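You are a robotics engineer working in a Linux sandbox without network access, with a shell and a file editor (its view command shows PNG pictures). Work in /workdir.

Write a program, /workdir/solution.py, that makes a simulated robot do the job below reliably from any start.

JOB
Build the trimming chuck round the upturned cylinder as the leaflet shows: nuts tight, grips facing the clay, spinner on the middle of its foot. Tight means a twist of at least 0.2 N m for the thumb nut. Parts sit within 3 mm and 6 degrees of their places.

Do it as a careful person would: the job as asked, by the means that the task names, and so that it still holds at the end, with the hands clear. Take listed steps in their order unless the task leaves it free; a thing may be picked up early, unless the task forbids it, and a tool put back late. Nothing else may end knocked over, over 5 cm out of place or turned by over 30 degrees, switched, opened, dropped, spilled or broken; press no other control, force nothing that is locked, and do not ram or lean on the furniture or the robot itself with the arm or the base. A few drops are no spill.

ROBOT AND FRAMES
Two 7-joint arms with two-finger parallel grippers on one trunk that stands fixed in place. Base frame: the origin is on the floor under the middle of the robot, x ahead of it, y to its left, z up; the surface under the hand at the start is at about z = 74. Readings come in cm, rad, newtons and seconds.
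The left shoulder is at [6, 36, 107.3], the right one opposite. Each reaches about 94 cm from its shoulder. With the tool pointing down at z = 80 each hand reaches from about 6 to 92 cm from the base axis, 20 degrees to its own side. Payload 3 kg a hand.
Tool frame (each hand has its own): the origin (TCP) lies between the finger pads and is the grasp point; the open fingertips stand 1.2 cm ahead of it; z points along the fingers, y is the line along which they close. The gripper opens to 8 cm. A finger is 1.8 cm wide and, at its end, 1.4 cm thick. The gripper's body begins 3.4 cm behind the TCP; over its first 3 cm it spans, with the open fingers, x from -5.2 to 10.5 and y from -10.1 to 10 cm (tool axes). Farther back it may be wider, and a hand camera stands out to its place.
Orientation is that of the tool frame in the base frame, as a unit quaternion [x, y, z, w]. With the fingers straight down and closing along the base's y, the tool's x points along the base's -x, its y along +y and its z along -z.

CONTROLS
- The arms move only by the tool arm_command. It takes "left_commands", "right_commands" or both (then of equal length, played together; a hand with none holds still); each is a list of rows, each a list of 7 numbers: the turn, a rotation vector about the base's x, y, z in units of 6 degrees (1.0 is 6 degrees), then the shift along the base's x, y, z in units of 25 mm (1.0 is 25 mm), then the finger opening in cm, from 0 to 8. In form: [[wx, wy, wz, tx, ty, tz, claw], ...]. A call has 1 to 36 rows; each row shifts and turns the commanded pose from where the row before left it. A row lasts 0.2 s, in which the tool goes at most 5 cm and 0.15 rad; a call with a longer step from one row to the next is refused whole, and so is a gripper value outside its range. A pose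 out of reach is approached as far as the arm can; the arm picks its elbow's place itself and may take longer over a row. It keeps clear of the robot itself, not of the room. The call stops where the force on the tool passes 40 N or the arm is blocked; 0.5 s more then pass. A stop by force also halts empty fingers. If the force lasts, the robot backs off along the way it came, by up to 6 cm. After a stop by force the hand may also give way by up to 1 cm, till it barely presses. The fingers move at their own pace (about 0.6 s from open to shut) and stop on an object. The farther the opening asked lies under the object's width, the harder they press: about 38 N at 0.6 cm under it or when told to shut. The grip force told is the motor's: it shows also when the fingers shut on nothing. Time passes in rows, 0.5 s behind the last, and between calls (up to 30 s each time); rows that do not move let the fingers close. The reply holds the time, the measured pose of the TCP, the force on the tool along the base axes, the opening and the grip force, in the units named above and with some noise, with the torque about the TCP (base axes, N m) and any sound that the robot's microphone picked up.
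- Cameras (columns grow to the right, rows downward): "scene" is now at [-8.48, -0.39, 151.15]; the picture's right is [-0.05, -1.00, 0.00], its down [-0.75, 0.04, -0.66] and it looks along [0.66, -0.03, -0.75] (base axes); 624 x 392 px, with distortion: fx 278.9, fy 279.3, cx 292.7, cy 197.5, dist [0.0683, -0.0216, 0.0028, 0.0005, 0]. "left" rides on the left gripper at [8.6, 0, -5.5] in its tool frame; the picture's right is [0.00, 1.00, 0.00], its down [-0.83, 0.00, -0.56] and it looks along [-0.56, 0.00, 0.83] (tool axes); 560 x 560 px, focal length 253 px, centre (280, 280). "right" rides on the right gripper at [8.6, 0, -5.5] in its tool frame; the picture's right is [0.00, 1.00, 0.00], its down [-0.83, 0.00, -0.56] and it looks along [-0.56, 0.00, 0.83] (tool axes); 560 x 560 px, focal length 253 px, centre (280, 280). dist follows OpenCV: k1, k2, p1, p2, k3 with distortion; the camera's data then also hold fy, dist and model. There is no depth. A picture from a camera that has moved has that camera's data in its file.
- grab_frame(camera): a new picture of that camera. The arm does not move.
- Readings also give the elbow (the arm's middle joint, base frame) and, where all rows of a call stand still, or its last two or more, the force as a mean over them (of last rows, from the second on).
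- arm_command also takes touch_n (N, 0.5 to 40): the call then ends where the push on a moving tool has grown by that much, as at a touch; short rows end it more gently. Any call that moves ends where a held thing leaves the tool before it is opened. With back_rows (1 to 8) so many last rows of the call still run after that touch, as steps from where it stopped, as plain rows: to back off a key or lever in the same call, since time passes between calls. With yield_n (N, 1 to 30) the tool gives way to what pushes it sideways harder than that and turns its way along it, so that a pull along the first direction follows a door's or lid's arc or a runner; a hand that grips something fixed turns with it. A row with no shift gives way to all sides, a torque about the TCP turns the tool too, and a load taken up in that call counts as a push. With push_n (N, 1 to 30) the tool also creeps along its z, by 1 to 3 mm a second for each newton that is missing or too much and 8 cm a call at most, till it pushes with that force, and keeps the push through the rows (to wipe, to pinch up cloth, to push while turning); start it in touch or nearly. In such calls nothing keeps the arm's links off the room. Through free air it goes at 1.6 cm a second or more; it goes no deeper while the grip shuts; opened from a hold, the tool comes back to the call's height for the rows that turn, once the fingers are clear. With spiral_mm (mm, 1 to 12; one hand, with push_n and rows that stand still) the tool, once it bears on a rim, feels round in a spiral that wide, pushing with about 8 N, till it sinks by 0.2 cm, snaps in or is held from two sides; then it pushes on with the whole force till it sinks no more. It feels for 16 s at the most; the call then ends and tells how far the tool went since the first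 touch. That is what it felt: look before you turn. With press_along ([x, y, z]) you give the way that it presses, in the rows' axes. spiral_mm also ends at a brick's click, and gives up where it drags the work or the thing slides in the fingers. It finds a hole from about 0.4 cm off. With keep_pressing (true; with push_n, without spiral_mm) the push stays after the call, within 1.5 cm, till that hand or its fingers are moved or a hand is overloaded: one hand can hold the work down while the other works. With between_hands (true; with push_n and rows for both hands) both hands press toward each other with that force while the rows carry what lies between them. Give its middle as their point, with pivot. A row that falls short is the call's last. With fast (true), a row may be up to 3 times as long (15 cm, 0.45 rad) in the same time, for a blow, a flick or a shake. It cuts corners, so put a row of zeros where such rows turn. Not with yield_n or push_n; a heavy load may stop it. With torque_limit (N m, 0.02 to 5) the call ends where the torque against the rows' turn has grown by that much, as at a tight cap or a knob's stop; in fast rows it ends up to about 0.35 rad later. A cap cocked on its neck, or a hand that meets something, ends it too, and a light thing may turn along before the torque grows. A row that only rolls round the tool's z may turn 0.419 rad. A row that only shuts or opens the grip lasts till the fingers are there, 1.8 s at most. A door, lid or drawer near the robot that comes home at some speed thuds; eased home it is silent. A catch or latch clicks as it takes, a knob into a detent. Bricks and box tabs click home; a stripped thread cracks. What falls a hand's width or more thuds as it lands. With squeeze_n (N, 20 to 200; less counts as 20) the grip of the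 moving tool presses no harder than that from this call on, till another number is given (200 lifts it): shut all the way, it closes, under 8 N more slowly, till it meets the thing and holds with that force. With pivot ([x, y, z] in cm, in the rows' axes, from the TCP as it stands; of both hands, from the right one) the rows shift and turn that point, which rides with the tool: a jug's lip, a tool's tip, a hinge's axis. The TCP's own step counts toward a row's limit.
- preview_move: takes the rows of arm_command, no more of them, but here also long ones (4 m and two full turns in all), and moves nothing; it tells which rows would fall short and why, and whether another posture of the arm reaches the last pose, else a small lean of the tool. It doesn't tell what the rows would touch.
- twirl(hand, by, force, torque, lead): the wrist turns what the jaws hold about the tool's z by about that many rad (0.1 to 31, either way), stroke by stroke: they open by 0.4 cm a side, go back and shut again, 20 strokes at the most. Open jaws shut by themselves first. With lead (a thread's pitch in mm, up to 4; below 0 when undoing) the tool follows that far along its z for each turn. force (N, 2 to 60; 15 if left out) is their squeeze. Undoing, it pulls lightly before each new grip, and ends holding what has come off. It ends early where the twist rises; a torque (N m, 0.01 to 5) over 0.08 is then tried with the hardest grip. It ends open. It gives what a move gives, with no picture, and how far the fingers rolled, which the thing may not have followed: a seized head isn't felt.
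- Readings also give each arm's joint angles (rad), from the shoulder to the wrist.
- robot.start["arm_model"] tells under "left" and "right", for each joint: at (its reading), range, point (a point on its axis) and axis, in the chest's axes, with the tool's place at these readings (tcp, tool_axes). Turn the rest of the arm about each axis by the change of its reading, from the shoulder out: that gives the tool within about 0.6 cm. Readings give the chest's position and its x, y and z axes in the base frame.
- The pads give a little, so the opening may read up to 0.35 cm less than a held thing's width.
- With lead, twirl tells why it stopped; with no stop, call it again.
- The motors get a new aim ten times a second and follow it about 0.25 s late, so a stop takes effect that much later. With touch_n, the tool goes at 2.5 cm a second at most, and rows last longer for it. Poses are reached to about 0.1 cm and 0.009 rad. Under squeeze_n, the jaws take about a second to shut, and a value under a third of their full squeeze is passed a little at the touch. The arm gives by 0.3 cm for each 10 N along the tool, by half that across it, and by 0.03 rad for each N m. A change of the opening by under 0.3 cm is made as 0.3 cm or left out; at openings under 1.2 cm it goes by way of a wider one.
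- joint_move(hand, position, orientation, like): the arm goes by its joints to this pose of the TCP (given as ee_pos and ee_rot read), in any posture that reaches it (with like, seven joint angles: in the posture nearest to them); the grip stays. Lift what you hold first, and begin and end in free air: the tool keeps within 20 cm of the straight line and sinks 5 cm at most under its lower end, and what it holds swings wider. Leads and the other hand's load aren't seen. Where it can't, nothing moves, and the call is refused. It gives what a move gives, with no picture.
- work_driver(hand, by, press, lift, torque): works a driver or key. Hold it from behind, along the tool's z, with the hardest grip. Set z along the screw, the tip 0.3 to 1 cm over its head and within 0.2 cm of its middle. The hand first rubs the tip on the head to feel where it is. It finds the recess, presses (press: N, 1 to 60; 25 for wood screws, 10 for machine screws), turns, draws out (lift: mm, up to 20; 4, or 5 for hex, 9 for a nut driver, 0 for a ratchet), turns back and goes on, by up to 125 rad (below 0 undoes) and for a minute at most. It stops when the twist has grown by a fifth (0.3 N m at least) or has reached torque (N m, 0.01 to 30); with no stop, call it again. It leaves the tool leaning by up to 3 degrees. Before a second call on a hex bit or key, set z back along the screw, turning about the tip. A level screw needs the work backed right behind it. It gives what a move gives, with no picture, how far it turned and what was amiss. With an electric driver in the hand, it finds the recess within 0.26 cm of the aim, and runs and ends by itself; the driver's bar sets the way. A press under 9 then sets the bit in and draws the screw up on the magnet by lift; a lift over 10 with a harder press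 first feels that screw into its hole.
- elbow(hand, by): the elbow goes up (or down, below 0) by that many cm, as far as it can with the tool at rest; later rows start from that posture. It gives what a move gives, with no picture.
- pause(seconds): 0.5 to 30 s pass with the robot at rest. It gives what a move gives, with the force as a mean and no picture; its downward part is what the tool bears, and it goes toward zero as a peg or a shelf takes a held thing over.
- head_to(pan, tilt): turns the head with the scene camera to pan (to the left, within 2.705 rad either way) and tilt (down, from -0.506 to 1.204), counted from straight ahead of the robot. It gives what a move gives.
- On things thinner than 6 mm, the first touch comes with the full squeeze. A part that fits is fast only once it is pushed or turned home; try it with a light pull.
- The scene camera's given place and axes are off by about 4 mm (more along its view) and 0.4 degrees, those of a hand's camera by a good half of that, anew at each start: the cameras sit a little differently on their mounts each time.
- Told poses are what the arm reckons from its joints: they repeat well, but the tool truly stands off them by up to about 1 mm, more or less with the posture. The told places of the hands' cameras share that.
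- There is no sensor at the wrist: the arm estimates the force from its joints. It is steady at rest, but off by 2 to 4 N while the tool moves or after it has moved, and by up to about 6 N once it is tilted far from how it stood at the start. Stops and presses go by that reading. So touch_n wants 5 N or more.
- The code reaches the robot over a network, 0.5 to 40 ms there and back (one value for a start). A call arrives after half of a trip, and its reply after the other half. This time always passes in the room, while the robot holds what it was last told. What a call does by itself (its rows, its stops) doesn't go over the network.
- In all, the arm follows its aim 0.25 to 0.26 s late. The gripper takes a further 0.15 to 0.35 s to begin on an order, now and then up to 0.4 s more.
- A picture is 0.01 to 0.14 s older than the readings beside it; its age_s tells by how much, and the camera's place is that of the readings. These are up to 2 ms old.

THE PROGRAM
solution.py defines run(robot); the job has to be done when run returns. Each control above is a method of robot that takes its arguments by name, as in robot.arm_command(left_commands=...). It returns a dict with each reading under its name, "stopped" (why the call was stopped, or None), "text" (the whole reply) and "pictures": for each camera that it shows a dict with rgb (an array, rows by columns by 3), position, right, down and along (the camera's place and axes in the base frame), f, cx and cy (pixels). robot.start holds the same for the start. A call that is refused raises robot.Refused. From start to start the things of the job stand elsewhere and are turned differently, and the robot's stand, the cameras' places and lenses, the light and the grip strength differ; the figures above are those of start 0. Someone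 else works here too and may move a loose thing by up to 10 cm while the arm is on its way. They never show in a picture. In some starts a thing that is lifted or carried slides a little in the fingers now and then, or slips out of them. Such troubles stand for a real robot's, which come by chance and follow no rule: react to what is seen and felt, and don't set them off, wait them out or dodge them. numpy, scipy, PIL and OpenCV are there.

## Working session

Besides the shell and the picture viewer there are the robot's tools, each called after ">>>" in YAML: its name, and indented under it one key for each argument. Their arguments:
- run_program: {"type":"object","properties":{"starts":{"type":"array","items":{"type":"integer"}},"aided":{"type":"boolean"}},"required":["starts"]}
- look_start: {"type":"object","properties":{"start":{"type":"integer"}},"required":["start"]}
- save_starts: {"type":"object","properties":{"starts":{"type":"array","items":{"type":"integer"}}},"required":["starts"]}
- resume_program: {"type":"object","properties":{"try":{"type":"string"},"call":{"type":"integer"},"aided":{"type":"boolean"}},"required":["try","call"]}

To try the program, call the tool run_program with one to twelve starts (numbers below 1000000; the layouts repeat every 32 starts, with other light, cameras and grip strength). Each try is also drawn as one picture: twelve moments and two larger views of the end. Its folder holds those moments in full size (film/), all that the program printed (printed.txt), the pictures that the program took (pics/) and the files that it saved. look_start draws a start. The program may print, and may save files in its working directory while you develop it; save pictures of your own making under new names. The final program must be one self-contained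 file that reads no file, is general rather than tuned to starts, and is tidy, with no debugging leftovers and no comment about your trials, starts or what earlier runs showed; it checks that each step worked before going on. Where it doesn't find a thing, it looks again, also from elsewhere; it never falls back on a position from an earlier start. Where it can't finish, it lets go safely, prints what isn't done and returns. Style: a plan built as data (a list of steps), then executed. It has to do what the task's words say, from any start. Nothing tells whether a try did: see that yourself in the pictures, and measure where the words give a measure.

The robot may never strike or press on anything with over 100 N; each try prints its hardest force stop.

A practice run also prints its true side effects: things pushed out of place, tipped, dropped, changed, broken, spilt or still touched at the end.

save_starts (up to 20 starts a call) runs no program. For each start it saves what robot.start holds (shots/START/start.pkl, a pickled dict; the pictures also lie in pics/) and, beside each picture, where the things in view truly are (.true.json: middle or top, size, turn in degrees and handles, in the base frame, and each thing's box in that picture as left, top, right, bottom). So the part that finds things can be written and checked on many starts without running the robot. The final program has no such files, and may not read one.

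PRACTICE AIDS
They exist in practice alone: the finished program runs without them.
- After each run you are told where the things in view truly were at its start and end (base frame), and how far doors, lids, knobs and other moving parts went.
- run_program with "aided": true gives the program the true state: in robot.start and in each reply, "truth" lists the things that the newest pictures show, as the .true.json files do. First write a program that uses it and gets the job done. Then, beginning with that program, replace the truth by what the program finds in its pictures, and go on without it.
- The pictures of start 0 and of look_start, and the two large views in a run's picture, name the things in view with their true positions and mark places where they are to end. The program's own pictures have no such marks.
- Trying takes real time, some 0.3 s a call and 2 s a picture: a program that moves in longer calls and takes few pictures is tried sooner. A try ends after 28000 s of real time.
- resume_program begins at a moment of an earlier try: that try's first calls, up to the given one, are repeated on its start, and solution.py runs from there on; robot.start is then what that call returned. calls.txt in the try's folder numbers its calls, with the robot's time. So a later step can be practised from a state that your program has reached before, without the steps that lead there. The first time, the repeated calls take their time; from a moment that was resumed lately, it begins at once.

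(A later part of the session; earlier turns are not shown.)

```bash
cd /workdir; mkdir -p v; python3 -c "
import pickle,numpy as np,cv2
ims=[]
for s in range(16):
    d=pickle.load(open(f'shots/{s}/start.pkl','rb'))
    im=d['pictures']['scene']['rgb'] if 'pictures' in d else d['scene']['rgb']
    print(s,im.shape,d['left_ee_pos'],d['right_ee_pos'],d['chest position'],d['head pan, tilt'],list(d.keys())[-6:])
    ims.append(cv2.resize(im[50:290,90:490],(480,288)))
g=np.vstack([np.hstack(ims[i*4:i*4+4]) for i in range(4)])
cv2.imwrite('v/a.png',g[...,::-1])
"
```

```text
0 (392, 624, 3) [58.88, 13.96, 101.62] [54.79, -36.11, 98.42] [0.01, 0.01, 107.3] [-0.049, 0.845] ['right_elbow', 'chest position', 'chest axes', 'head pan, tilt', 'pictures', 'arm_model']
1 (392, 624, 3) [67.88, 16.61, 101.38] [55.69, -37.42, 99.96] [-0.0, 0.0, 107.29] [-0.079, 0.817] ['right_elbow', 'chest position', 'chest axes', 'head pan, tilt', 'pictures', 'arm_model']
2 (392, 624, 3) [57.98, 24.48, 104.53] [55.87, -23.99, 100.51] [0.0, 0.01, 107.3] [0.124, 0.845] ['right_elbow', 'chest position', 'chest axes', 'head pan, tilt', 'pictures', 'arm_model']
3 (392, 624, 3) [58.24, 29.65, 100.97] [52.33, -11.4, 103.37] [0.01, 0.01, 107.31] [0.262, 0.869] ['right_elbow', 'chest position', 'chest axes', 'head pan, tilt', 'pictures', 'arm_model']
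4 (392, 624, 3) [58.54, 23.37, 106.43] [60.13, -23.25, 101.37] [-0.01, -0.02, 107.28] [0.182, 0.855] ['right_elbow', 'chest position', 'chest axes', 'head pan, tilt', 'pictures', 'arm_model']
5 (392, 624, 3) [55.22, 9.71, 102.34] [46.71, -28.98, 107.07] [0.0, -0.0, 107.31] [0.086, 0.805] ['right_elbow', 'chest position', 'chest axes', 'head pan, tilt', 'pictures', 'arm_model']
6 (392, 624, 3) [58.65, 17.35, 99.18] [49.66, -27.54, 104.56] [-0.01, 0.02, 107.32] [0.122, 0.864] ['right_elbow', 'chest position', 'chest axes', 'head pan, tilt', 'pictures', 'arm_model']
7 (392, 624, 3) [61.29, 25.59, 106.62] [49.47, -29.23, 106.38] [-0.01, 0.0, 107.3] [-0.002, 0.798] ['right_elbow', 'chest position', 'chest axes', 'head pan, tilt', 'pictures', 'arm_model']
8 (392, 624, 3) [44.23, 53.32, 104.94] [39.72, -38.19, 99.3] [0.01, 0.0, 107.3] [-0.002, 0.806] ['right_elbow', 'chest position', 'chest axes', 'head pan, tilt', 'pictures', 'arm_model']
9 (392, 624, 3) [46.76, 24.22, 100.92] [53.05, -15.75, 106.35] [0.01, -0.01, 107.3] [0.227, 0.815] ['right_elbow', 'chest position', 'chest axes', 'head pan, tilt', 'pictures', 'arm_model']
10 (392, 624, 3) [48.21, 5.6, 103.5] [52.55, -40.58, 98.69] [-0.0, -0.0, 107.31] [-0.082, 0.834] ['right_elbow', 'chest position', 'chest axes', 'head pan, tilt', 'pictures', 'arm_model']
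11 (392, 624, 3) [61.89, 32.57, 102.33] [60.5, -10.72, 108.1] [-0.01, 0.01, 107.31] [0.204, 0.798] ['right_elbow', 'chest position', 'chest axes', 'head pan, tilt', 'pictures', 'arm_model']
12 (392, 624, 3) [55.78, 25.96, 98.92] [67.65, -16.8, 103.57] [-0.0, 0.01, 107.29] [0.066, 0.808] ['right_elbow', 'chest position', 'chest axes', 'head pan, tilt', 'pictures', 'arm_model']
13 (392, 624, 3) [58.6, 24.65, 108.6] [52.74, -22.61, 108.07] [-0.02, -0.0, 107.31] [0.155, 0.86] ['right_elbow', 'chest position', 'chest axes', 'head pan, tilt', 'pictures', 'arm_model']
14 (392, 624, 3) [52.16, 20.99, 106.51] [65.41, -23.07, 99.43] [-0.01, -0.01, 107.29] [0.068, 0.782] ['right_elbow', 'chest position', 'chest axes', 'head pan, tilt', 'pictures', 'arm_model']
15 (392, 624, 3) [66.04, 12.6, 105.1] [55.02, -27.8, 106.37] [0.02, 0.0, 107.31] [0.157, 0.864] ['right_elbow', 'chest position', 'chest axes', 'head pan, tilt', 'pictures', 'arm_model']
```

View /workdir/v/a.png

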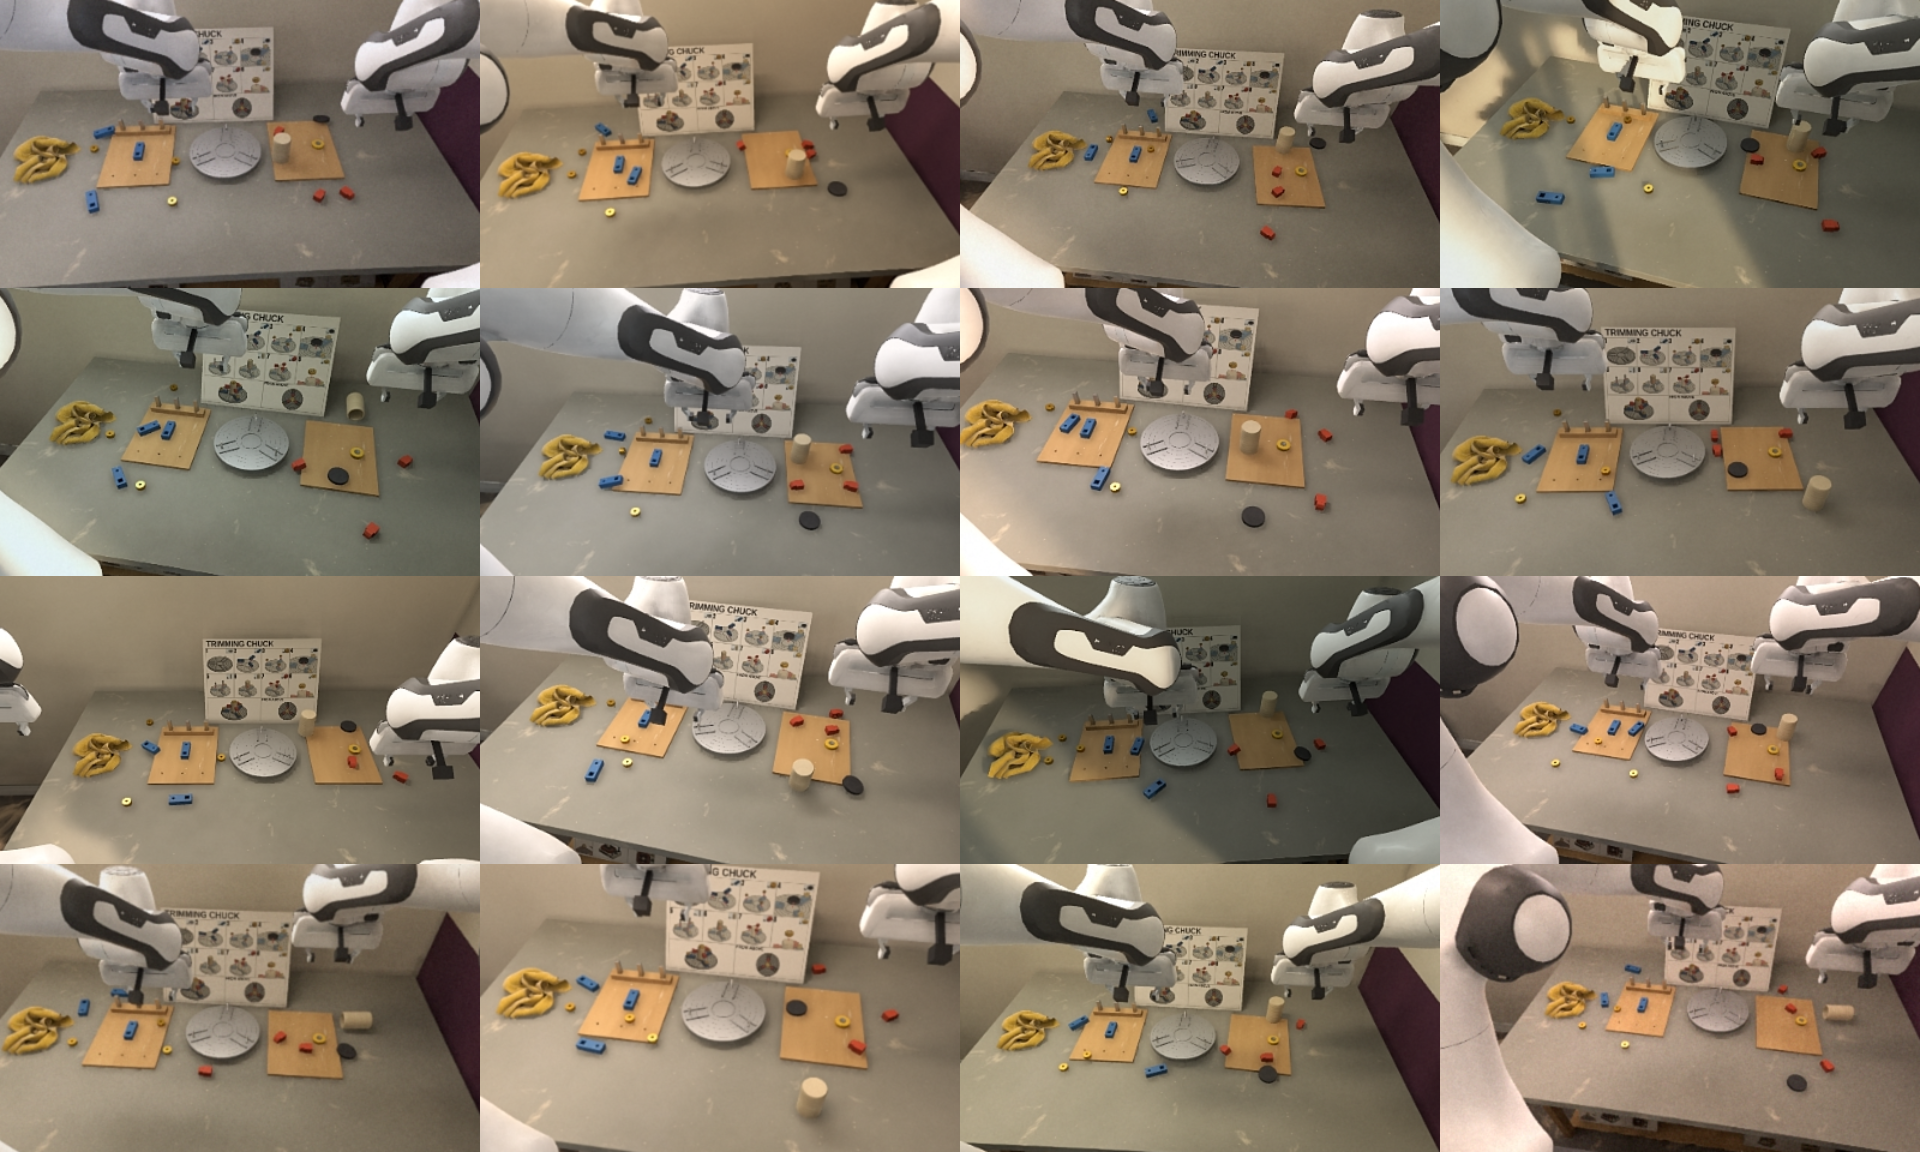

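```bash
cd /workdir; cat > solution.py <<'E'
import numpy as np, time, pickle
from scipy.spatial.transform import Rotation as Rot
def Rz(a): return Rot.from_euler('z',a,degrees=True).as_matrix()
def Ry(a): return Rot.from_euler('y',a,degrees=True).as_matrix()
DOWN=np.diag([-1.,1,-1])
def run(robot):
    st={'r':robot.start}
    def go(h,p,R,g=8):
        r=st['r']; p0=np.array(r[h+'_ee_pos']); R0=Rot.from_quat(r[h+'_ee_rot']).as_matrix()
        w=Rot.from_matrix(R@R0.T).as_rotvec(); d=np.array(p)-p0
        n=int(max(1,np.ceil(np.linalg.norm(d)/3),np.ceil(np.linalg.norm(w)/0.12)))
        rows=[list(w/n/np.radians(6))+list(d/n/2.5)+[g]]*n
        t=time.time()
        st['r']=robot.arm_command(**{h+'_commands':rows})
        print(time.time()-t, st['r']['text'], list(st['r'].keys()), list(st['r']['pictures'].keys()))
    def look(h):
        t=time.time(); r=robot.grab_frame(camera=h); print('grab',time.time()-t,r['text'],list(r.keys()))
    print(dir(robot))
    go('left',[66,2,100],Ry(-35)@DOWN); look('left')
    go('left',[76,2,98],Ry(-40)@DOWN); look('left')
    go('left',[80,9,102],Ry(-40)@DOWN); look('left')
    go('left',[80,-5,102],Ry(-40)@DOWN); look('left')
    go('left',[80,-5,93],Ry(-40)@DOWN); look('left')
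    go('left',[80,9,93],Ry(-40)@DOWN); look('left')
    go('left',[69,2,90],DOWN); look('left')
    go('left',[72,2,90],Ry(20)@DOWN); look('left')
E
```

```text
(no output)
```

>>> run_program:
  starts: [0]
  aided: true

```text
start 0: the program ran to its end; ended at 12 s after 16 calls; force stops 0; side effects: none; picture: runs/003_start0/film.png
truly, at the start (base frame, cm): chuck plate middle [69.5, 2.0, 76.6], turned -93.0 degrees; chuck slider middle [52.2, 39.7, 74.9], turned 20.0 degrees; chuck rod middle [81.0, 36.0, 77.9], turned -90.0 degrees; rubber grip middle [50.9, -24.8, 75.0], turned 141.0 degrees; chuck slider middle [71.0, 29.5, 75.8], turned 0.0 degrees; chuck rod middle [81.0, 29.5, 77.9], turned -90.0 degrees; rubber grip middle [77.6, -16.0, 75.9], turned -37.0 degrees; chuck slider middle [81.2, 42.5, 75.4], turned 104.0 degrees; chuck rod middle [81.0, 23.0, 77.9], turned -90.0 degrees; rubber grip middle [51.0, -32.8, 75.0], turned 37.0 degrees; rim cushion middle [84.4, -32.0, 75.4], turned -67.0 degrees; leather-hard cylinder middle [66.3, -15.3, 79.1], turned -120.0 degrees; trimming spinner middle [71.2, -28.2, 75.6], turned -90.0 degrees; thumb nut middle [50.8, 17.4, 74.7], turned 109.0 degrees; thumb nut middle [66.6, 17.8, 75.0], turned 137.0 degrees; thumb nut middle [73.8, 44.3, 74.7], turned 75.0 degrees
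truly, at the end (base frame, cm): chuck plate middle [69.5, 2.0, 76.6], turned -93.0 degrees; chuck slider middle [52.2, 39.7, 74.9], turned 20.0 degrees; rubber grip middle [50.9, -24.8, 75.0], turned 141.0 degrees; chuck slider middle [71.0, 29.5, 75.8], turned 0.0 degrees; chuck rod middle [81.0, 29.5, 77.9], turned -90.0 degrees; rubber grip middle [77.6, -16.0, 75.9], turned -37.0 degrees; chuck rod middle [81.0, 23.0, 77.9], turned -90.0 degrees; rubber grip middle [51.0, -32.8, 75.0], turned 37.0 degrees; rim cushion middle [84.4, -32.0, 75.4], turned -67.0 degrees; leather-hard cylinder middle [66.3, -15.3, 79.1], turned -120.0 degrees; trimming spinner middle [71.2, -28.2, 75.6], turned -90.0 degrees; thumb nut middle [50.8, 17.4, 74.7], turned 109.0 degrees; thumb nut middle [66.6, 17.8, 75.0], turned 137.0 degrees; trimming chuck leaflet middle [95.7, 5.8, 87.3], turned -90.0 degrees; trimming board middle [70.7, -23.2, 74.4], turned -90.0 degrees; slider board middle [71.0, 29.5, 75.3], turned -90.0 degrees
 0.1
left_joint angles: [0.25, 0.724, 0.312, 1.489, -0.251, 0.963, 0.634]
left_elbow: [31.29, 26.91, 125.8]
right_ee_pos: [54.77, -36.14, 98.42]
right_ee_rot: [0.0, 1.0, 0.0, 0.0]
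right_wrist_force: [-0.5, 0.5, -0.6]
right_ft_torque: [0.04, -0.11, 0.06]
right_gripper_width: 8.0
right_finger_force: 0.2
right_joint angles: [-0.01, -0.061, 0.007, 2.384, 0.0, 0.819, -0.003]
right_elbow: [12.27, -35.98, 139.29]
left joints allow a turn about the tool's z of: [4.538, -1.571]
chest position: [0.02, 0.01, 107.3]
chest axes: [[1.0, 0.0, -0.0001], [0.0, 1.0, 0.0], [0.0001, 0.0, 1.0]]
head pan, tilt: [-0.049, 0.845] ['stopped', 'text', 't', 'left_ee_pos', 'left_ee_rot', 'left_wrist_force', 'left_ft_torque', 'left_gripper_width', 'left_finger_force', 'left_joint angles', 'left_elbow', 'right_ee_pos', 'right_ee_rot', 'right_wrist_force', 'right_ft_torque', 'right_gripper_width', 'right_finger_force', 'right_joint angles', 'right_elbow', "left joints allow a turn about the tool's z of", 'chest position', 'chest axes', 'head pan, tilt', 'truth', 'pictures'] []
grab 0.8432958126068115 taken ['stopped', 'text', 'taken', 'truth', 'pictures']
1.051738977432251 t: 12.1
left_ee_pos: [71.85, 2.05, 89.91]
left_ee_rot: [0.001, 0.986, -0.001, -0.164]
left_wrist_force: [-0.5, 1.4, -1.5]
left_ft_torque: [0.06, -0.04, 0.2]
left_gripper_width: 8.0
left_finger_force: 0.1
left_joint angles: [0.328, 1.203, 0.321, 0.581, -0.145, 1.674, 0.497]
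left_elbow: [35.69, 23.1, 111.4]
right_ee_pos: [54.78, -36.16, 98.42]
right_ee_rot: [0.0, 1.0, 0.0, 0.0]
right_wrist_force: [-0.4, 0.1, 0.0]
right_ft_torque: [-0.01, -0.04, 0.0]
right_gripper_width: 8.0
right_finger_force: 0.0
right_joint angles: [-0.01, -0.061, 0.007, 2.384, 0.0, 0.819, -0.003]
right_elbow: [12.27, -35.98, 139.29]
left joints allow a turn about the tool's z of: [4.189, -1.571]
chest position: [0.03, 0.01, 107.3]
chest axes: [[1.0, 0.0, -0.0002], [0.0, 1.0, 0.0], [0.0002, 0.0, 1.0]]
head pan, tilt: [-0.049, 0.845] ['stopped', 'text', 't', 'left_ee_pos', 'left_ee_rot', 'left_wrist_force', 'left_ft_torque', 'left_gripper_width', 'left_finger_force', 'left_joint angles', 'left_elbow', 'right_ee_pos', 'right_ee_rot', 'right_wrist_force', 'right_ft_torque', 'right_gripper_width', 'right_finger_force', 'right_joint angles', 'right_elbow', "left joints allow a turn about the tool's z of", 'chest position', 'chest axes', 'head pan, tilt', 'truth', 'pictures'] []
grab 1.2398207187652588 taken ['stopped', 'text', 'taken', 'truth', 'pictures']
```

```bash
cd /workdir; ls runs/003_start0 runs/003_start0/*/; head -60 runs/003_start0/printed.txt; cat runs/003_start0/calls.txt | cut -c1-200; cat runs/003_start0/pics/*left.json
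```

```text
runs/003_start0:
calls.txt
film
film.png
pics
printed.txt
solution.py

runs/003_start0/film/:
00_0s.png
01_0s.png
02_6s.png
03_6s.png
04_6s.png
05_6s.png
06_12s.png
07_12s.png
08_12s.png
09_12s.png
10_12s.png
11_12s.png

runs/003_start0/pics/:
000_left.json
000_left.png
000_right.json
000_right.png
000_scene.json
000_scene.png
002_left.json
002_left.png
004_left.json
004_left.png
006_left.json
006_left.png
009_left.json
009_left.png
011_left.json
011_left.png
013_left.json
013_left.png
015_left.json
015_left.png
018_left.json
018_left.png
['Refused', '__class__', '__delattr__', '__dict__', '__dir__', '__doc__', '__eq__', '__firstlineno__', '__format__', '__ge__', '__getattr__', '__getattribute__', '__getstate__', '__gt__', '__hash__', '__init__', '__init_subclass__', '__le__', '__lt__', '__module__', '__ne__', '__new__', '__reduce__', '__reduce_ex__', '__repr__', '__setattr__', '__sizeof__', '__static_attributes__', '__str__', '__subclasshook__', '__weakref__', '_answer', '_n', 'start']
1.1625680923461914 t: 1.8
left_ee_pos: [66.01, 2.02, 100.06]
left_ee_rot: [0.0, 0.954, 0.002, 0.301]
left_wrist_force: [-0.4, 1.6, -2.1]
left_ft_torque: [-0.02, -0.09, -0.21]
left_gripper_width: 8.0
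left_finger_force: 0.0
left_joint angles: [0.59, 0.333, -0.077, 1.969, -0.752, 0.4, 1.161]
left_elbow: [21.4, 26.5, 134.5]
right_ee_pos: [54.78, -36.12, 98.43]
right_ee_rot: [0.0, 1.0, 0.0, 0.0]
right_wrist_force: [0.3, 0.0, -0.3]
right_ft_torque: [0.12, -0.01, 0.14]
right_gripper_width: 8.0
right_finger_force: 0.0
right_joint angles: [-0.01, -0.061, 0.009, 2.384, 0.0, 0.819, -0.003]
right_elbow: [12.27, -35.98, 139.29]
left joints allow a turn about the tool's z of: [4.887, -2.094]
chest position: [0.0, 0.02, 107.3]
chest axes: [[1.0, 0.0, 0.0001], [0.0, 1.0, -0.0001], [-0.0001, 0.0001, 1.0]]
head pan, tilt: [-0.049, 0.845] ['stopped', 'text', 't', 'left_ee_pos', 'left_ee_rot', 'left_wrist_force', 'left_ft_torque', 'left_gripper_width', 'left_finger_force', 'left_joint angles', 'left_elbow', 'right_ee_pos', 'right_ee_rot', 'right_wrist_force', 'right_ft_torque', 'right_gripper_width', 'right_finger_force', 'right_joint angles', 'right_elbow', "left joints allow a turn about the tool's z of", 'chest position', 'chest axes', 'head pan, tilt', 'truth', 'pictures'] []
grab 0.9332761764526367 taken ['stopped', 'text', 'taken', 'truth', 'pictures']
0.9344017505645752 t: 3.1
left_ee_pos: [76.03, 1.95, 97.95]
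left_ee_rot: [-0.002, 0.941, -0.003, 0.338]
left_wrist_force: [0.8, 0.8, -1.3]
left_ft_torque: [-0.04, -0.01, -0.02]
left_gripper_width: 8.0
left_finger_force: 0.0
left_joint angles: [0.531, 0.6, -0.098, 1.646, -0.73, 0.349, 1.093]
left_elbow: [27.68, 24.22, 128.68]
right_ee_pos: [54.78, -36.12, 98.42]
right_ee_rot: [0.0, 1.0, 0.0, 0.0]
right_wrist_force: [0.1, 0.3, 0.4]
right_ft_torque: [-0.01, -0.07, 0.09]
right_gripper_width: 8.0
right_finger_force: 0.1
right_joint angles: [-0.01, -0.061, 0.009, 2.384, 0.0, 0.817, -0.003]
right_elbow: [12.27, -35.98, 139.29]
left joints allow a turn about the tool's z of: [4.887, -2.094]
chest position: [0.0, 0.01, 107.3]
chest axes: [[1.0, 0.0, 0.0001], [0.0, 1.0, 0.0], [-0.0001, 0.0, 1.0]]
head pan, tilt: [-0.049, 0.845] ['stopped', 'text', 't', 'left_ee_pos', 'left_ee_rot', 'left_wrist_force', 'left_ft_torque', 'left_gripper_width', 'left_finger_force', 'left_joint angles', 'left_elbow', 'right_ee_pos', 'right_ee_rot', 'right_wrist_force', 'right_ft_torque', 'right_gripper_width', 'right_finger_force', 'right_joint angles', 'right_elbow', "left joints allow a turn about the tool's z of", 'chest position', 'chest axes', 'head pan, tilt', 'truth', 'pictures'] []
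grab 0.8033750057220459 taken ['stopped', 'text', 'taken', 'truth', 'pictures']
0.9027345180511475 t: 4.5
left_ee_pos: [80.0, 8.94, 101.94]
left_ee_rot: [0.001, 0.939, 0.0, 0.343]
left_wrist_force: [-0.5, 0.6, -4.8]
left_ft_torque: [-0.04, -0.28, -0.01]
left_gripper_width: 8.0
left_finger_force: 0.0
left_joint angles: [0.372, 0.56, -0.035, 1.628, -0.634, 0.349, 0.88]
left_elbow: [28.3, 27.6, 129.71]
right_ee_pos: [54.8, -36.14, 98.41]
right_ee_rot: [0.0, 1.0, 0.0, 0.0]
right_wrist_force: [-0.3, -0.7, -0.5]
right_ft_torque: [0.12, -0.11, 0.2]
right_gripper_width: 8.0
right_finger_force: 0.2
1 1.8 s arm_command
2 1.8 s grab_frame
3 3.1 s arm_command
4 3.1 s grab_frame
5 4.5 s arm_command
6 4.5 s grab_frame
7 6.0 s arm_command
8 6.1 s grab_frame
9 7.2 s arm_command
10 7.2 s grab_frame
11 8.9 s arm_command
12 8.9 s grab_frame
13 10.7 s arm_command
14 10.7 s grab_frame
15 12.1 s arm_command
16 12.1 s grab_frame
{"position": [50.31, 13.94, 107.05], "right": [-0.0004, 1.0, -0.0002], "down": [0.8261, 0.0006, 0.5635], "along": [0.5635, 0.0, -0.8261], "f": 252.8, "cx": 280.0, "cy": 280.0, "age_s": 0.024}{"position": [55.87, 2.01, 99.58], "right": [-0.0008, 1.0, 0.0034], "down": [0.3553, -0.0029, 0.9347], "along": [0.9348, 0.002, -0.3553], "f": 252.8, "cx": 280.0, "cy": 280.0, "age_s": 0.042}{"position": [65.96, 1.91, 96.69], "right": [0.0, 1.0, -0.007], "down": [0.2794, 0.0067, 0.9601], "along": [0.9601, -0.002, -0.2794], "f": 252.8, "cx": 280.0, "cy": 280.0, "age_s": 0.038}{"position": [69.91, 8.98, 100.61], "right": [0.0007, 1.0, 0.0009], "down": [0.2699, -0.0012, 0.9629], "along": [0.9629, -0.0004, -0.2699], "f": 252.8, "cx": 280.0, "cy": 280.0, "age_s": 0.035}{"position": [69.91, -4.99, 100.64], "right": [-0.0026, 1.0, 0.0027], "down": [0.2709, -0.0019, 0.9626], "along": [0.9626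, 0.0032, -0.2709], "f": 252.8, "cx": 280.0, "cy": 280.0, "age_s": 0.042}{"position": [69.98, -5.01, 91.78], "right": [0.0078, 1.0, 0.0018], "down": [0.269, -0.0038, 0.9631], "along": [0.9631, -0.0071, -0.269], "f": 252.8, "cx": 280.0, "cy": 280.0, "age_s": 0.038}{"position": [69.9, 9.09, 91.7], "right": [0.0006, 1.0, 0.0023], "down": [0.2745, -0.0024, 0.9616], "along": [0.9616, 0.0, -0.2745], "f": 252.8, "cx": 280.0, "cy": 280.0, "age_s": 0.029}{"position": [60.35, 1.94, 95.36], "right": [-0.0011, 1.0, -0.0018], "down": [0.8249, 0.0019, 0.5653], "along": [0.5653, -0.0008, -0.8249], "f": 252.8, "cx": 280.0, "cy": 280.0, "age_s": 0.026}{"position": [65.52, 2.08, 97.84], "right": [0.0003, 1.0, -0.0017], "down": [0.9644, 0.0001, 0.2645], "along": [0.2645, -0.0017, -0.9644], "f": 252.8, "cx": 280.0, "cy": 280.0, "age_s": 0.017}
```

View /workdir/runs/003_start0/film.png

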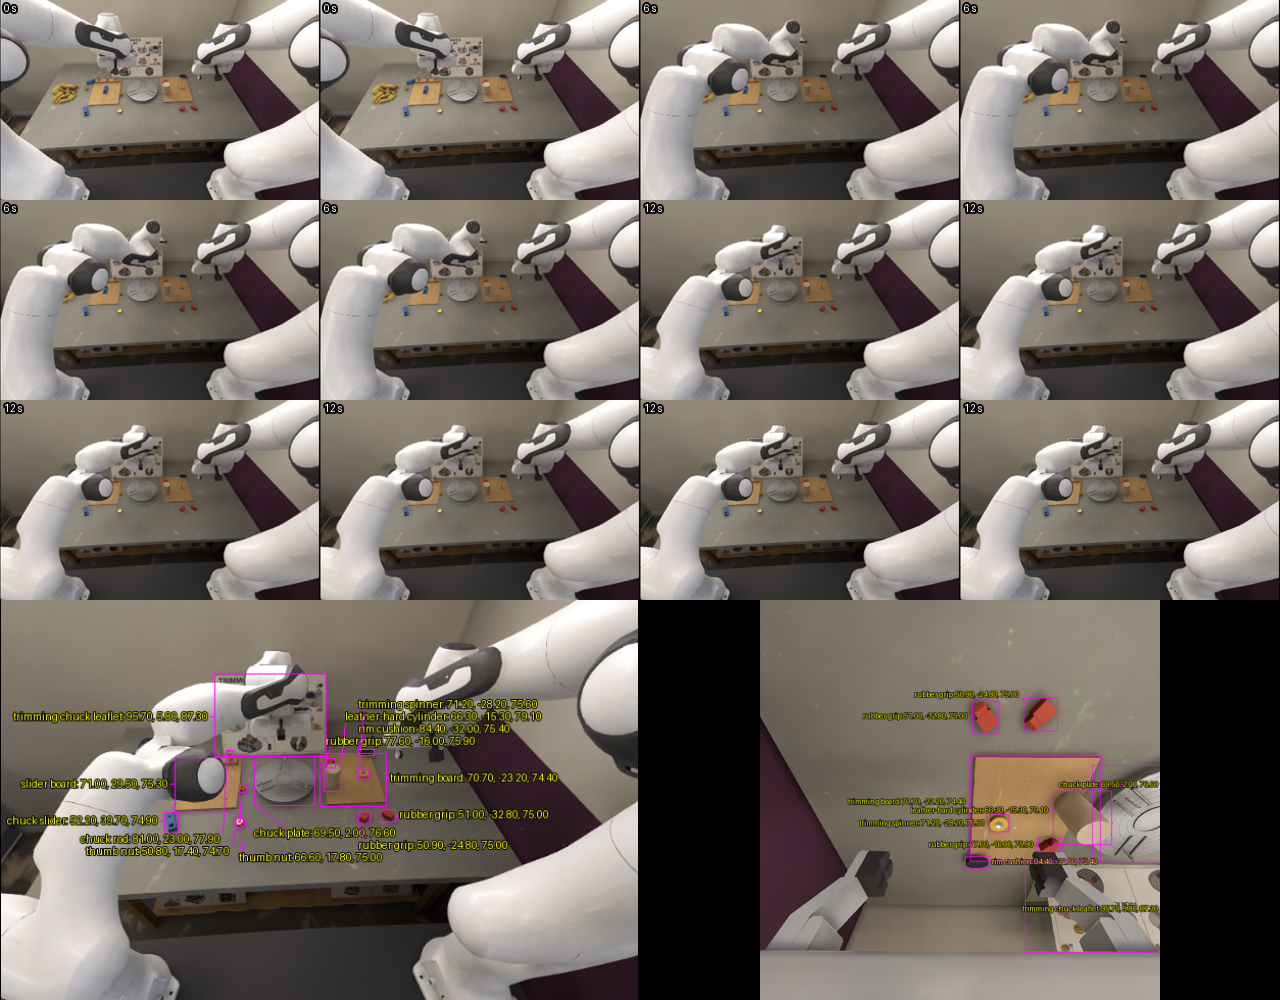

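```bash
cd /workdir; python3 -c "
import cv2,numpy as np
L=[cv2.imread(f'runs/003_start0/pics/{n:03d}_left.png')[::-1,::-1] for n in [2,4,6,9,11,13]]
cv2.imwrite('v/a.png',np.vstack([np.hstack(L[:3]),np.hstack(L[3:])]))
L=[cv2.resize(cv2.imread(f'runs/003_start0/pics/{n:03d}_left.png')[::-1,::-1],None,fx=1.7,fy=1.7,interpolation=cv2.INTER_CUBIC) for n in [15,18]]
cv2.imwrite('v/b.png',np.hstack(L))
"
```

```text
(no output)
```

View /workdir/v/a.png

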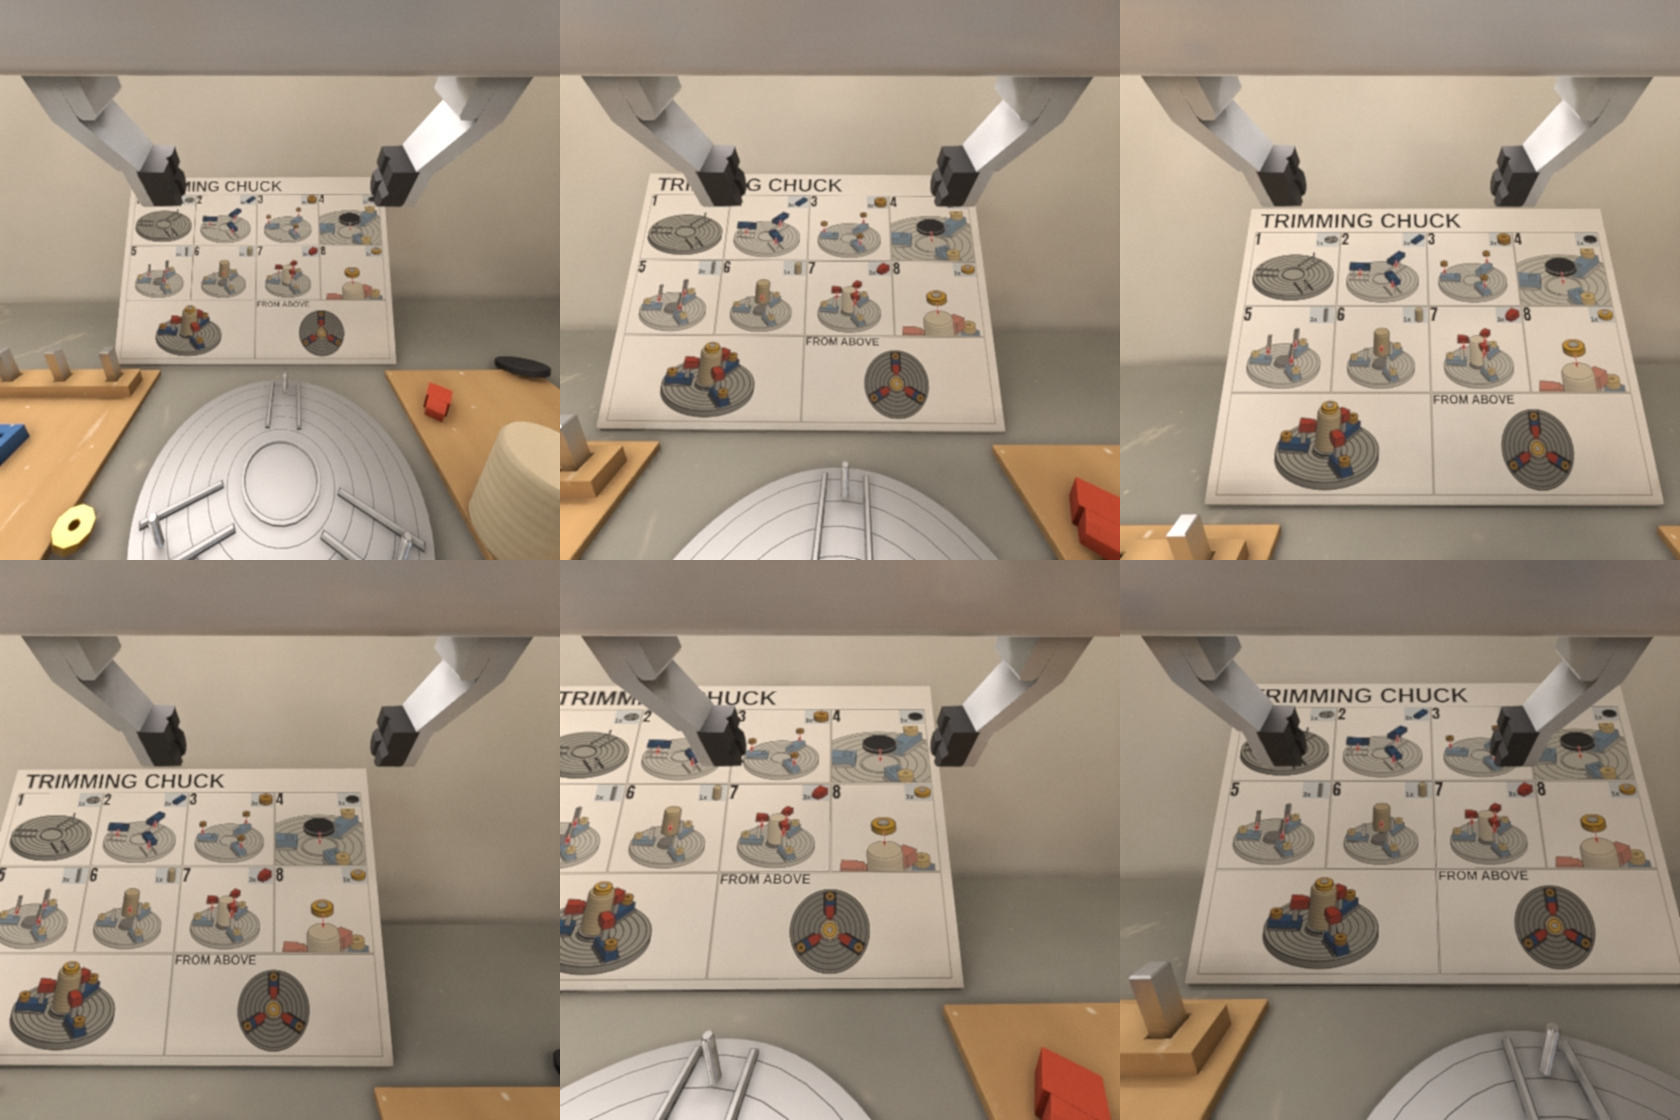

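View /workdir/v/b.png

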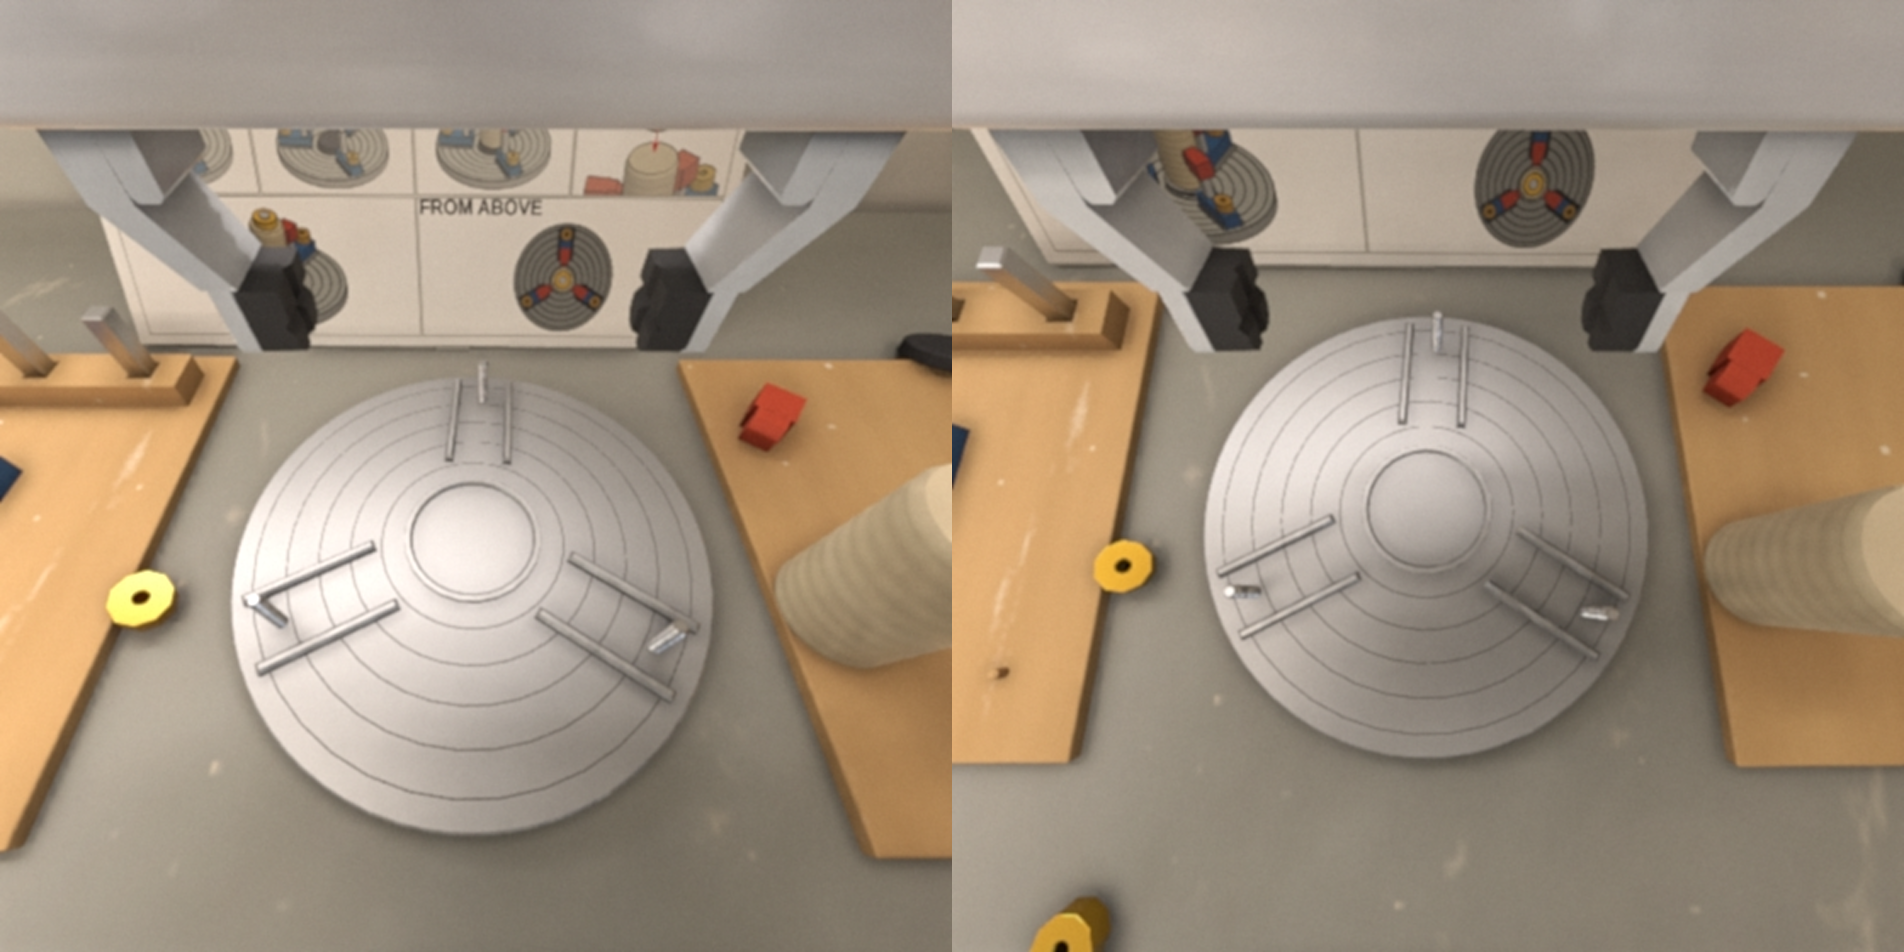

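```bash
cd /workdir; cat > solution.py <<'E'
import numpy as np, time, pickle
from scipy.spatial.transform import Rotation as Rot
def Rz(a): return Rot.from_euler('z',a,degrees=True).as_matrix()
def Ry(a): return Rot.from_euler('y',a,degrees=True).as_matrix()
DOWN=np.diag([-1.,1,-1])
def run(robot):
    st={'r':robot.start}
    def go(h,p,R,g=8):
        r=st['r']; p0=np.array(r[h+'_ee_pos']); R0=Rot.from_quat(r[h+'_ee_rot']).as_matrix()
        w=Rot.from_matrix(R@R0.T).as_rotvec(); d=np.array(p)-p0
        n=int(max(1,np.ceil(np.linalg.norm(d)/3),np.ceil(np.linalg.norm(w)/0.12)))
        rows=[list(w/n/np.radians(6))+list(d/n/2.5)+[g]]*n+[[0]*6+[g]]
        st['r']=r=robot.arm_command(**{h+'_commands':rows})
        print(h,p,r[h+'_ee_pos'],r['stopped'])
    def look(h):
        r=robot.grab_frame(camera=h)
    for z in [98,92,86]:
        for y in ([17,9,1,-6] if z!=92 else [-6,1,9,17]):
            go('left',[90.5+(z-87)*0.3,y,z+1],Ry(-35)@DOWN); look('left')
    go('left',[70,10,95],DOWN)
    go('left',[72,29.5,84],DOWN); look('left')
    go('left',[72,29.5,82],Ry(20)@DOWN); look('left')
    go('left',[80,29.5,86],DOWN); look('left')
    go('left',[70,29.5,90],DOWN)
    go('left',[53,39.7,80],DOWN); look('left')
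    go('left',[53,17.4,79],DOWN); look('left')
    go('left',[53,17.4,77.5],Ry(-25)@DOWN); look('left')
    go('left',[55,25,100],DOWN)
    go('right',[53,-28,80],DOWN); look('right')
    go('right',[53,-25,78],Ry(-25)@DOWN); look('right')
    go('right',[53,-33,78],Ry(-25)@DOWN); look('right')
    go('right',[60,-30,88],DOWN)
    go('right',[73,-29,81],DOWN); look('right')
    go('right',[85,-32,81],DOWN); look('right')
    go('right',[80,-30,95],DOWN)
    go('right',[70,-15,90],DOWN); look('right')
E
```

```text
(no output)
```

>>> run_program:
  starts: [0]
  aided: true

```text
start 0: the program ran to its end; ended at 47 s after 53 calls; force stops 0; side effects: none; picture: runs/004_start0/film.png
truly, at the start (base frame, cm): chuck plate middle [69.5, 2.0, 76.6], turned -93.0 degrees; chuck slider middle [52.2, 39.7, 74.9], turned 20.0 degrees; chuck rod middle [81.0, 36.0, 77.9], turned -90.0 degrees; rubber grip middle [50.9, -24.8, 75.0], turned 141.0 degrees; chuck slider middle [71.0, 29.5, 75.8], turned 0.0 degrees; chuck rod middle [81.0, 29.5, 77.9], turned -90.0 degrees; rubber grip middle [77.6, -16.0, 75.9], turned -37.0 degrees; chuck slider middle [81.2, 42.5, 75.4], turned 104.0 degrees; chuck rod middle [81.0, 23.0, 77.9], turned -90.0 degrees; rubber grip middle [51.0, -32.8, 75.0], turned 37.0 degrees; rim cushion middle [84.4, -32.0, 75.4], turned -67.0 degrees; leather-hard cylinder middle [66.3, -15.3, 79.1], turned -120.0 degrees; trimming spinner middle [71.2, -28.2, 75.6], turned -90.0 degrees; thumb nut middle [50.8, 17.4, 74.7], turned 109.0 degrees; thumb nut middle [66.6, 17.8, 75.0], turned 137.0 degrees; thumb nut middle [73.8, 44.3, 74.7], turned 75.0 degrees
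truly, at the end (base frame, cm): chuck plate middle [69.5, 2.0, 76.6], turned -93.0 degrees; chuck slider middle [52.2, 39.7, 74.9], turned 20.0 degrees; chuck rod middle [81.0, 36.0, 77.9], turned -90.0 degrees; rubber grip middle [50.9, -24.8, 75.0], turned 141.0 degrees; chuck slider middle [71.0, 29.5, 75.8], turned 0.0 degrees; chuck rod middle [81.0, 29.5, 77.9], turned -90.0 degrees; rubber grip middle [77.6, -16.0, 75.9], turned -37.0 degrees; chuck slider middle [81.2, 42.5, 75.4], turned 104.0 degrees; chuck rod middle [81.0, 23.0, 77.9], turned -90.0 degrees; rubber grip middle [51.0, -32.8, 75.0], turned 37.0 degrees; rim cushion middle [84.4, -32.0, 75.4], turned -67.0 degrees; leather-hard cylinder middle [66.3, -15.3, 79.1], turned -120.0 degrees; trimming spinner middle [71.2, -28.2, 75.6], turned -90.0 degrees; thumb nut middle [50.8, 17.4, 74.7], turned 109.0 degrees; thumb nut middle [66.6, 17.8, 75.0], turned 137.0 degrees; thumb nut middle [73.8, 44.3, 74.7], turned 75.0 degrees
left [93.8, 17, 99] [93.83, 16.96, 98.97] None
left [93.8, 9, 99] [93.64, 13.04, 98.92] None
left [93.8, 1, 99] [93.59, 12.83, 99.0] None
left [93.8, -6, 99] [93.4, 12.05, 99.04] None
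left [92.0, -6, 93] [93.14, 11.2, 98.68] None
left [92.0, 1, 93] [92.91, 10.36, 98.18] None
left [92.0, 9, 93] [92.0, 8.99, 92.99] None
left [92.0, 17, 93] [92.04, 17.02, 92.99] None
left [90.2, 17, 87] [90.21, 16.94, 86.99] None
left [90.2, 9, 87] [90.19, 9.01, 87.03] None
left [90.2, 1, 87] [89.96, 3.77, 86.99] None
left [90.2, -6, 87] [89.92, 3.58, 86.9] None
left [70, 10, 95] [70.03, 10.03, 95.1] None
left [72, 29.5, 84] [71.99, 29.45, 83.98] None
left [72, 29.5, 82] [71.95, 29.53, 81.98] None
left [80, 29.5, 86] [80.03, 29.51, 85.97] None
left [70, 29.5, 90] [69.99, 29.48, 90.06] None
left [53, 39.7, 80] [53.02, 39.77, 79.99] None
left [53, 17.4, 79] [53.04, 17.34, 79.0] None
left [53, 17.4, 77.5] [52.99, 17.39, 77.48] None
left [55, 25, 100] [54.99, 24.99, 99.96] None
right [53, -28, 80] [52.99, -28.02, 80.02] None
right [53, -25, 78] [53.03, -25.06, 77.99] None
right [53, -33, 78] [53.02, -32.99, 78.0] None
right [60, -30, 88] [59.98, -29.9, 88.06] None
right [73, -29, 81] [72.97, -29.04, 80.96] None
right [85, -32, 81] [85.03, -32.05, 80.92] None
right [80, -30, 95] [80.03, -30.02, 95.09] None
right [70, -15, 90] [69.98, -14.94, 89.98] None
```

```bash
cd /workdir; ls runs/004_start0/pics/*.png; python3 -c "
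import cv2,numpy as np,glob
F=sorted(glob.glob('runs/004_start0/pics/*.png'))[3:]
L=[cv2.imread(f)[::-1,::-1] for f in F]
cv2.imwrite('v/a.png',np.vstack([np.hstack([L[i] for i in (0,1,5)]),np.hstack([L[i] for i in (7,6,8)]),np.hstack([L[i] for i in (9,10,11)])]))
cv2.imwrite('v/b.png',np.vstack([np.hstack(L[12:15]),np.hstack(L[15:18])]))
cv2.imwrite('v/c.png',np.vstack([np.hstack(L[18:21]),np.hstack(L[21:24])]))
"
```

```text
runs/004_start0/pics/000_left.png
runs/004_start0/pics/000_right.png
runs/004_start0/pics/000_scene.png
runs/004_start0/pics/002_left.png
runs/004_start0/pics/004_left.png
runs/004_start0/pics/007_left.png
runs/004_start0/pics/009_left.png
runs/004_start0/pics/011_left.png
runs/004_start0/pics/013_left.png
runs/004_start0/pics/015_left.png
runs/004_start0/pics/017_left.png
runs/004_start0/pics/020_left.png
runs/004_start0/pics/022_left.png
runs/004_start0/pics/024_left.png
runs/004_start0/pics/026_left.png
runs/004_start0/pics/030_left.png
runs/004_start0/pics/032_left.png
runs/004_start0/pics/035_left.png
runs/004_start0/pics/038_left.png
runs/004_start0/pics/041_left.png
runs/004_start0/pics/043_left.png
runs/004_start0/pics/047_right.png
runs/004_start0/pics/049_right.png
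runs/004_start0/pics/051_right.png
runs/004_start0/pics/055_right.png
runs/004_start0/pics/057_right.png
runs/004_start0/pics/061_right.png
```

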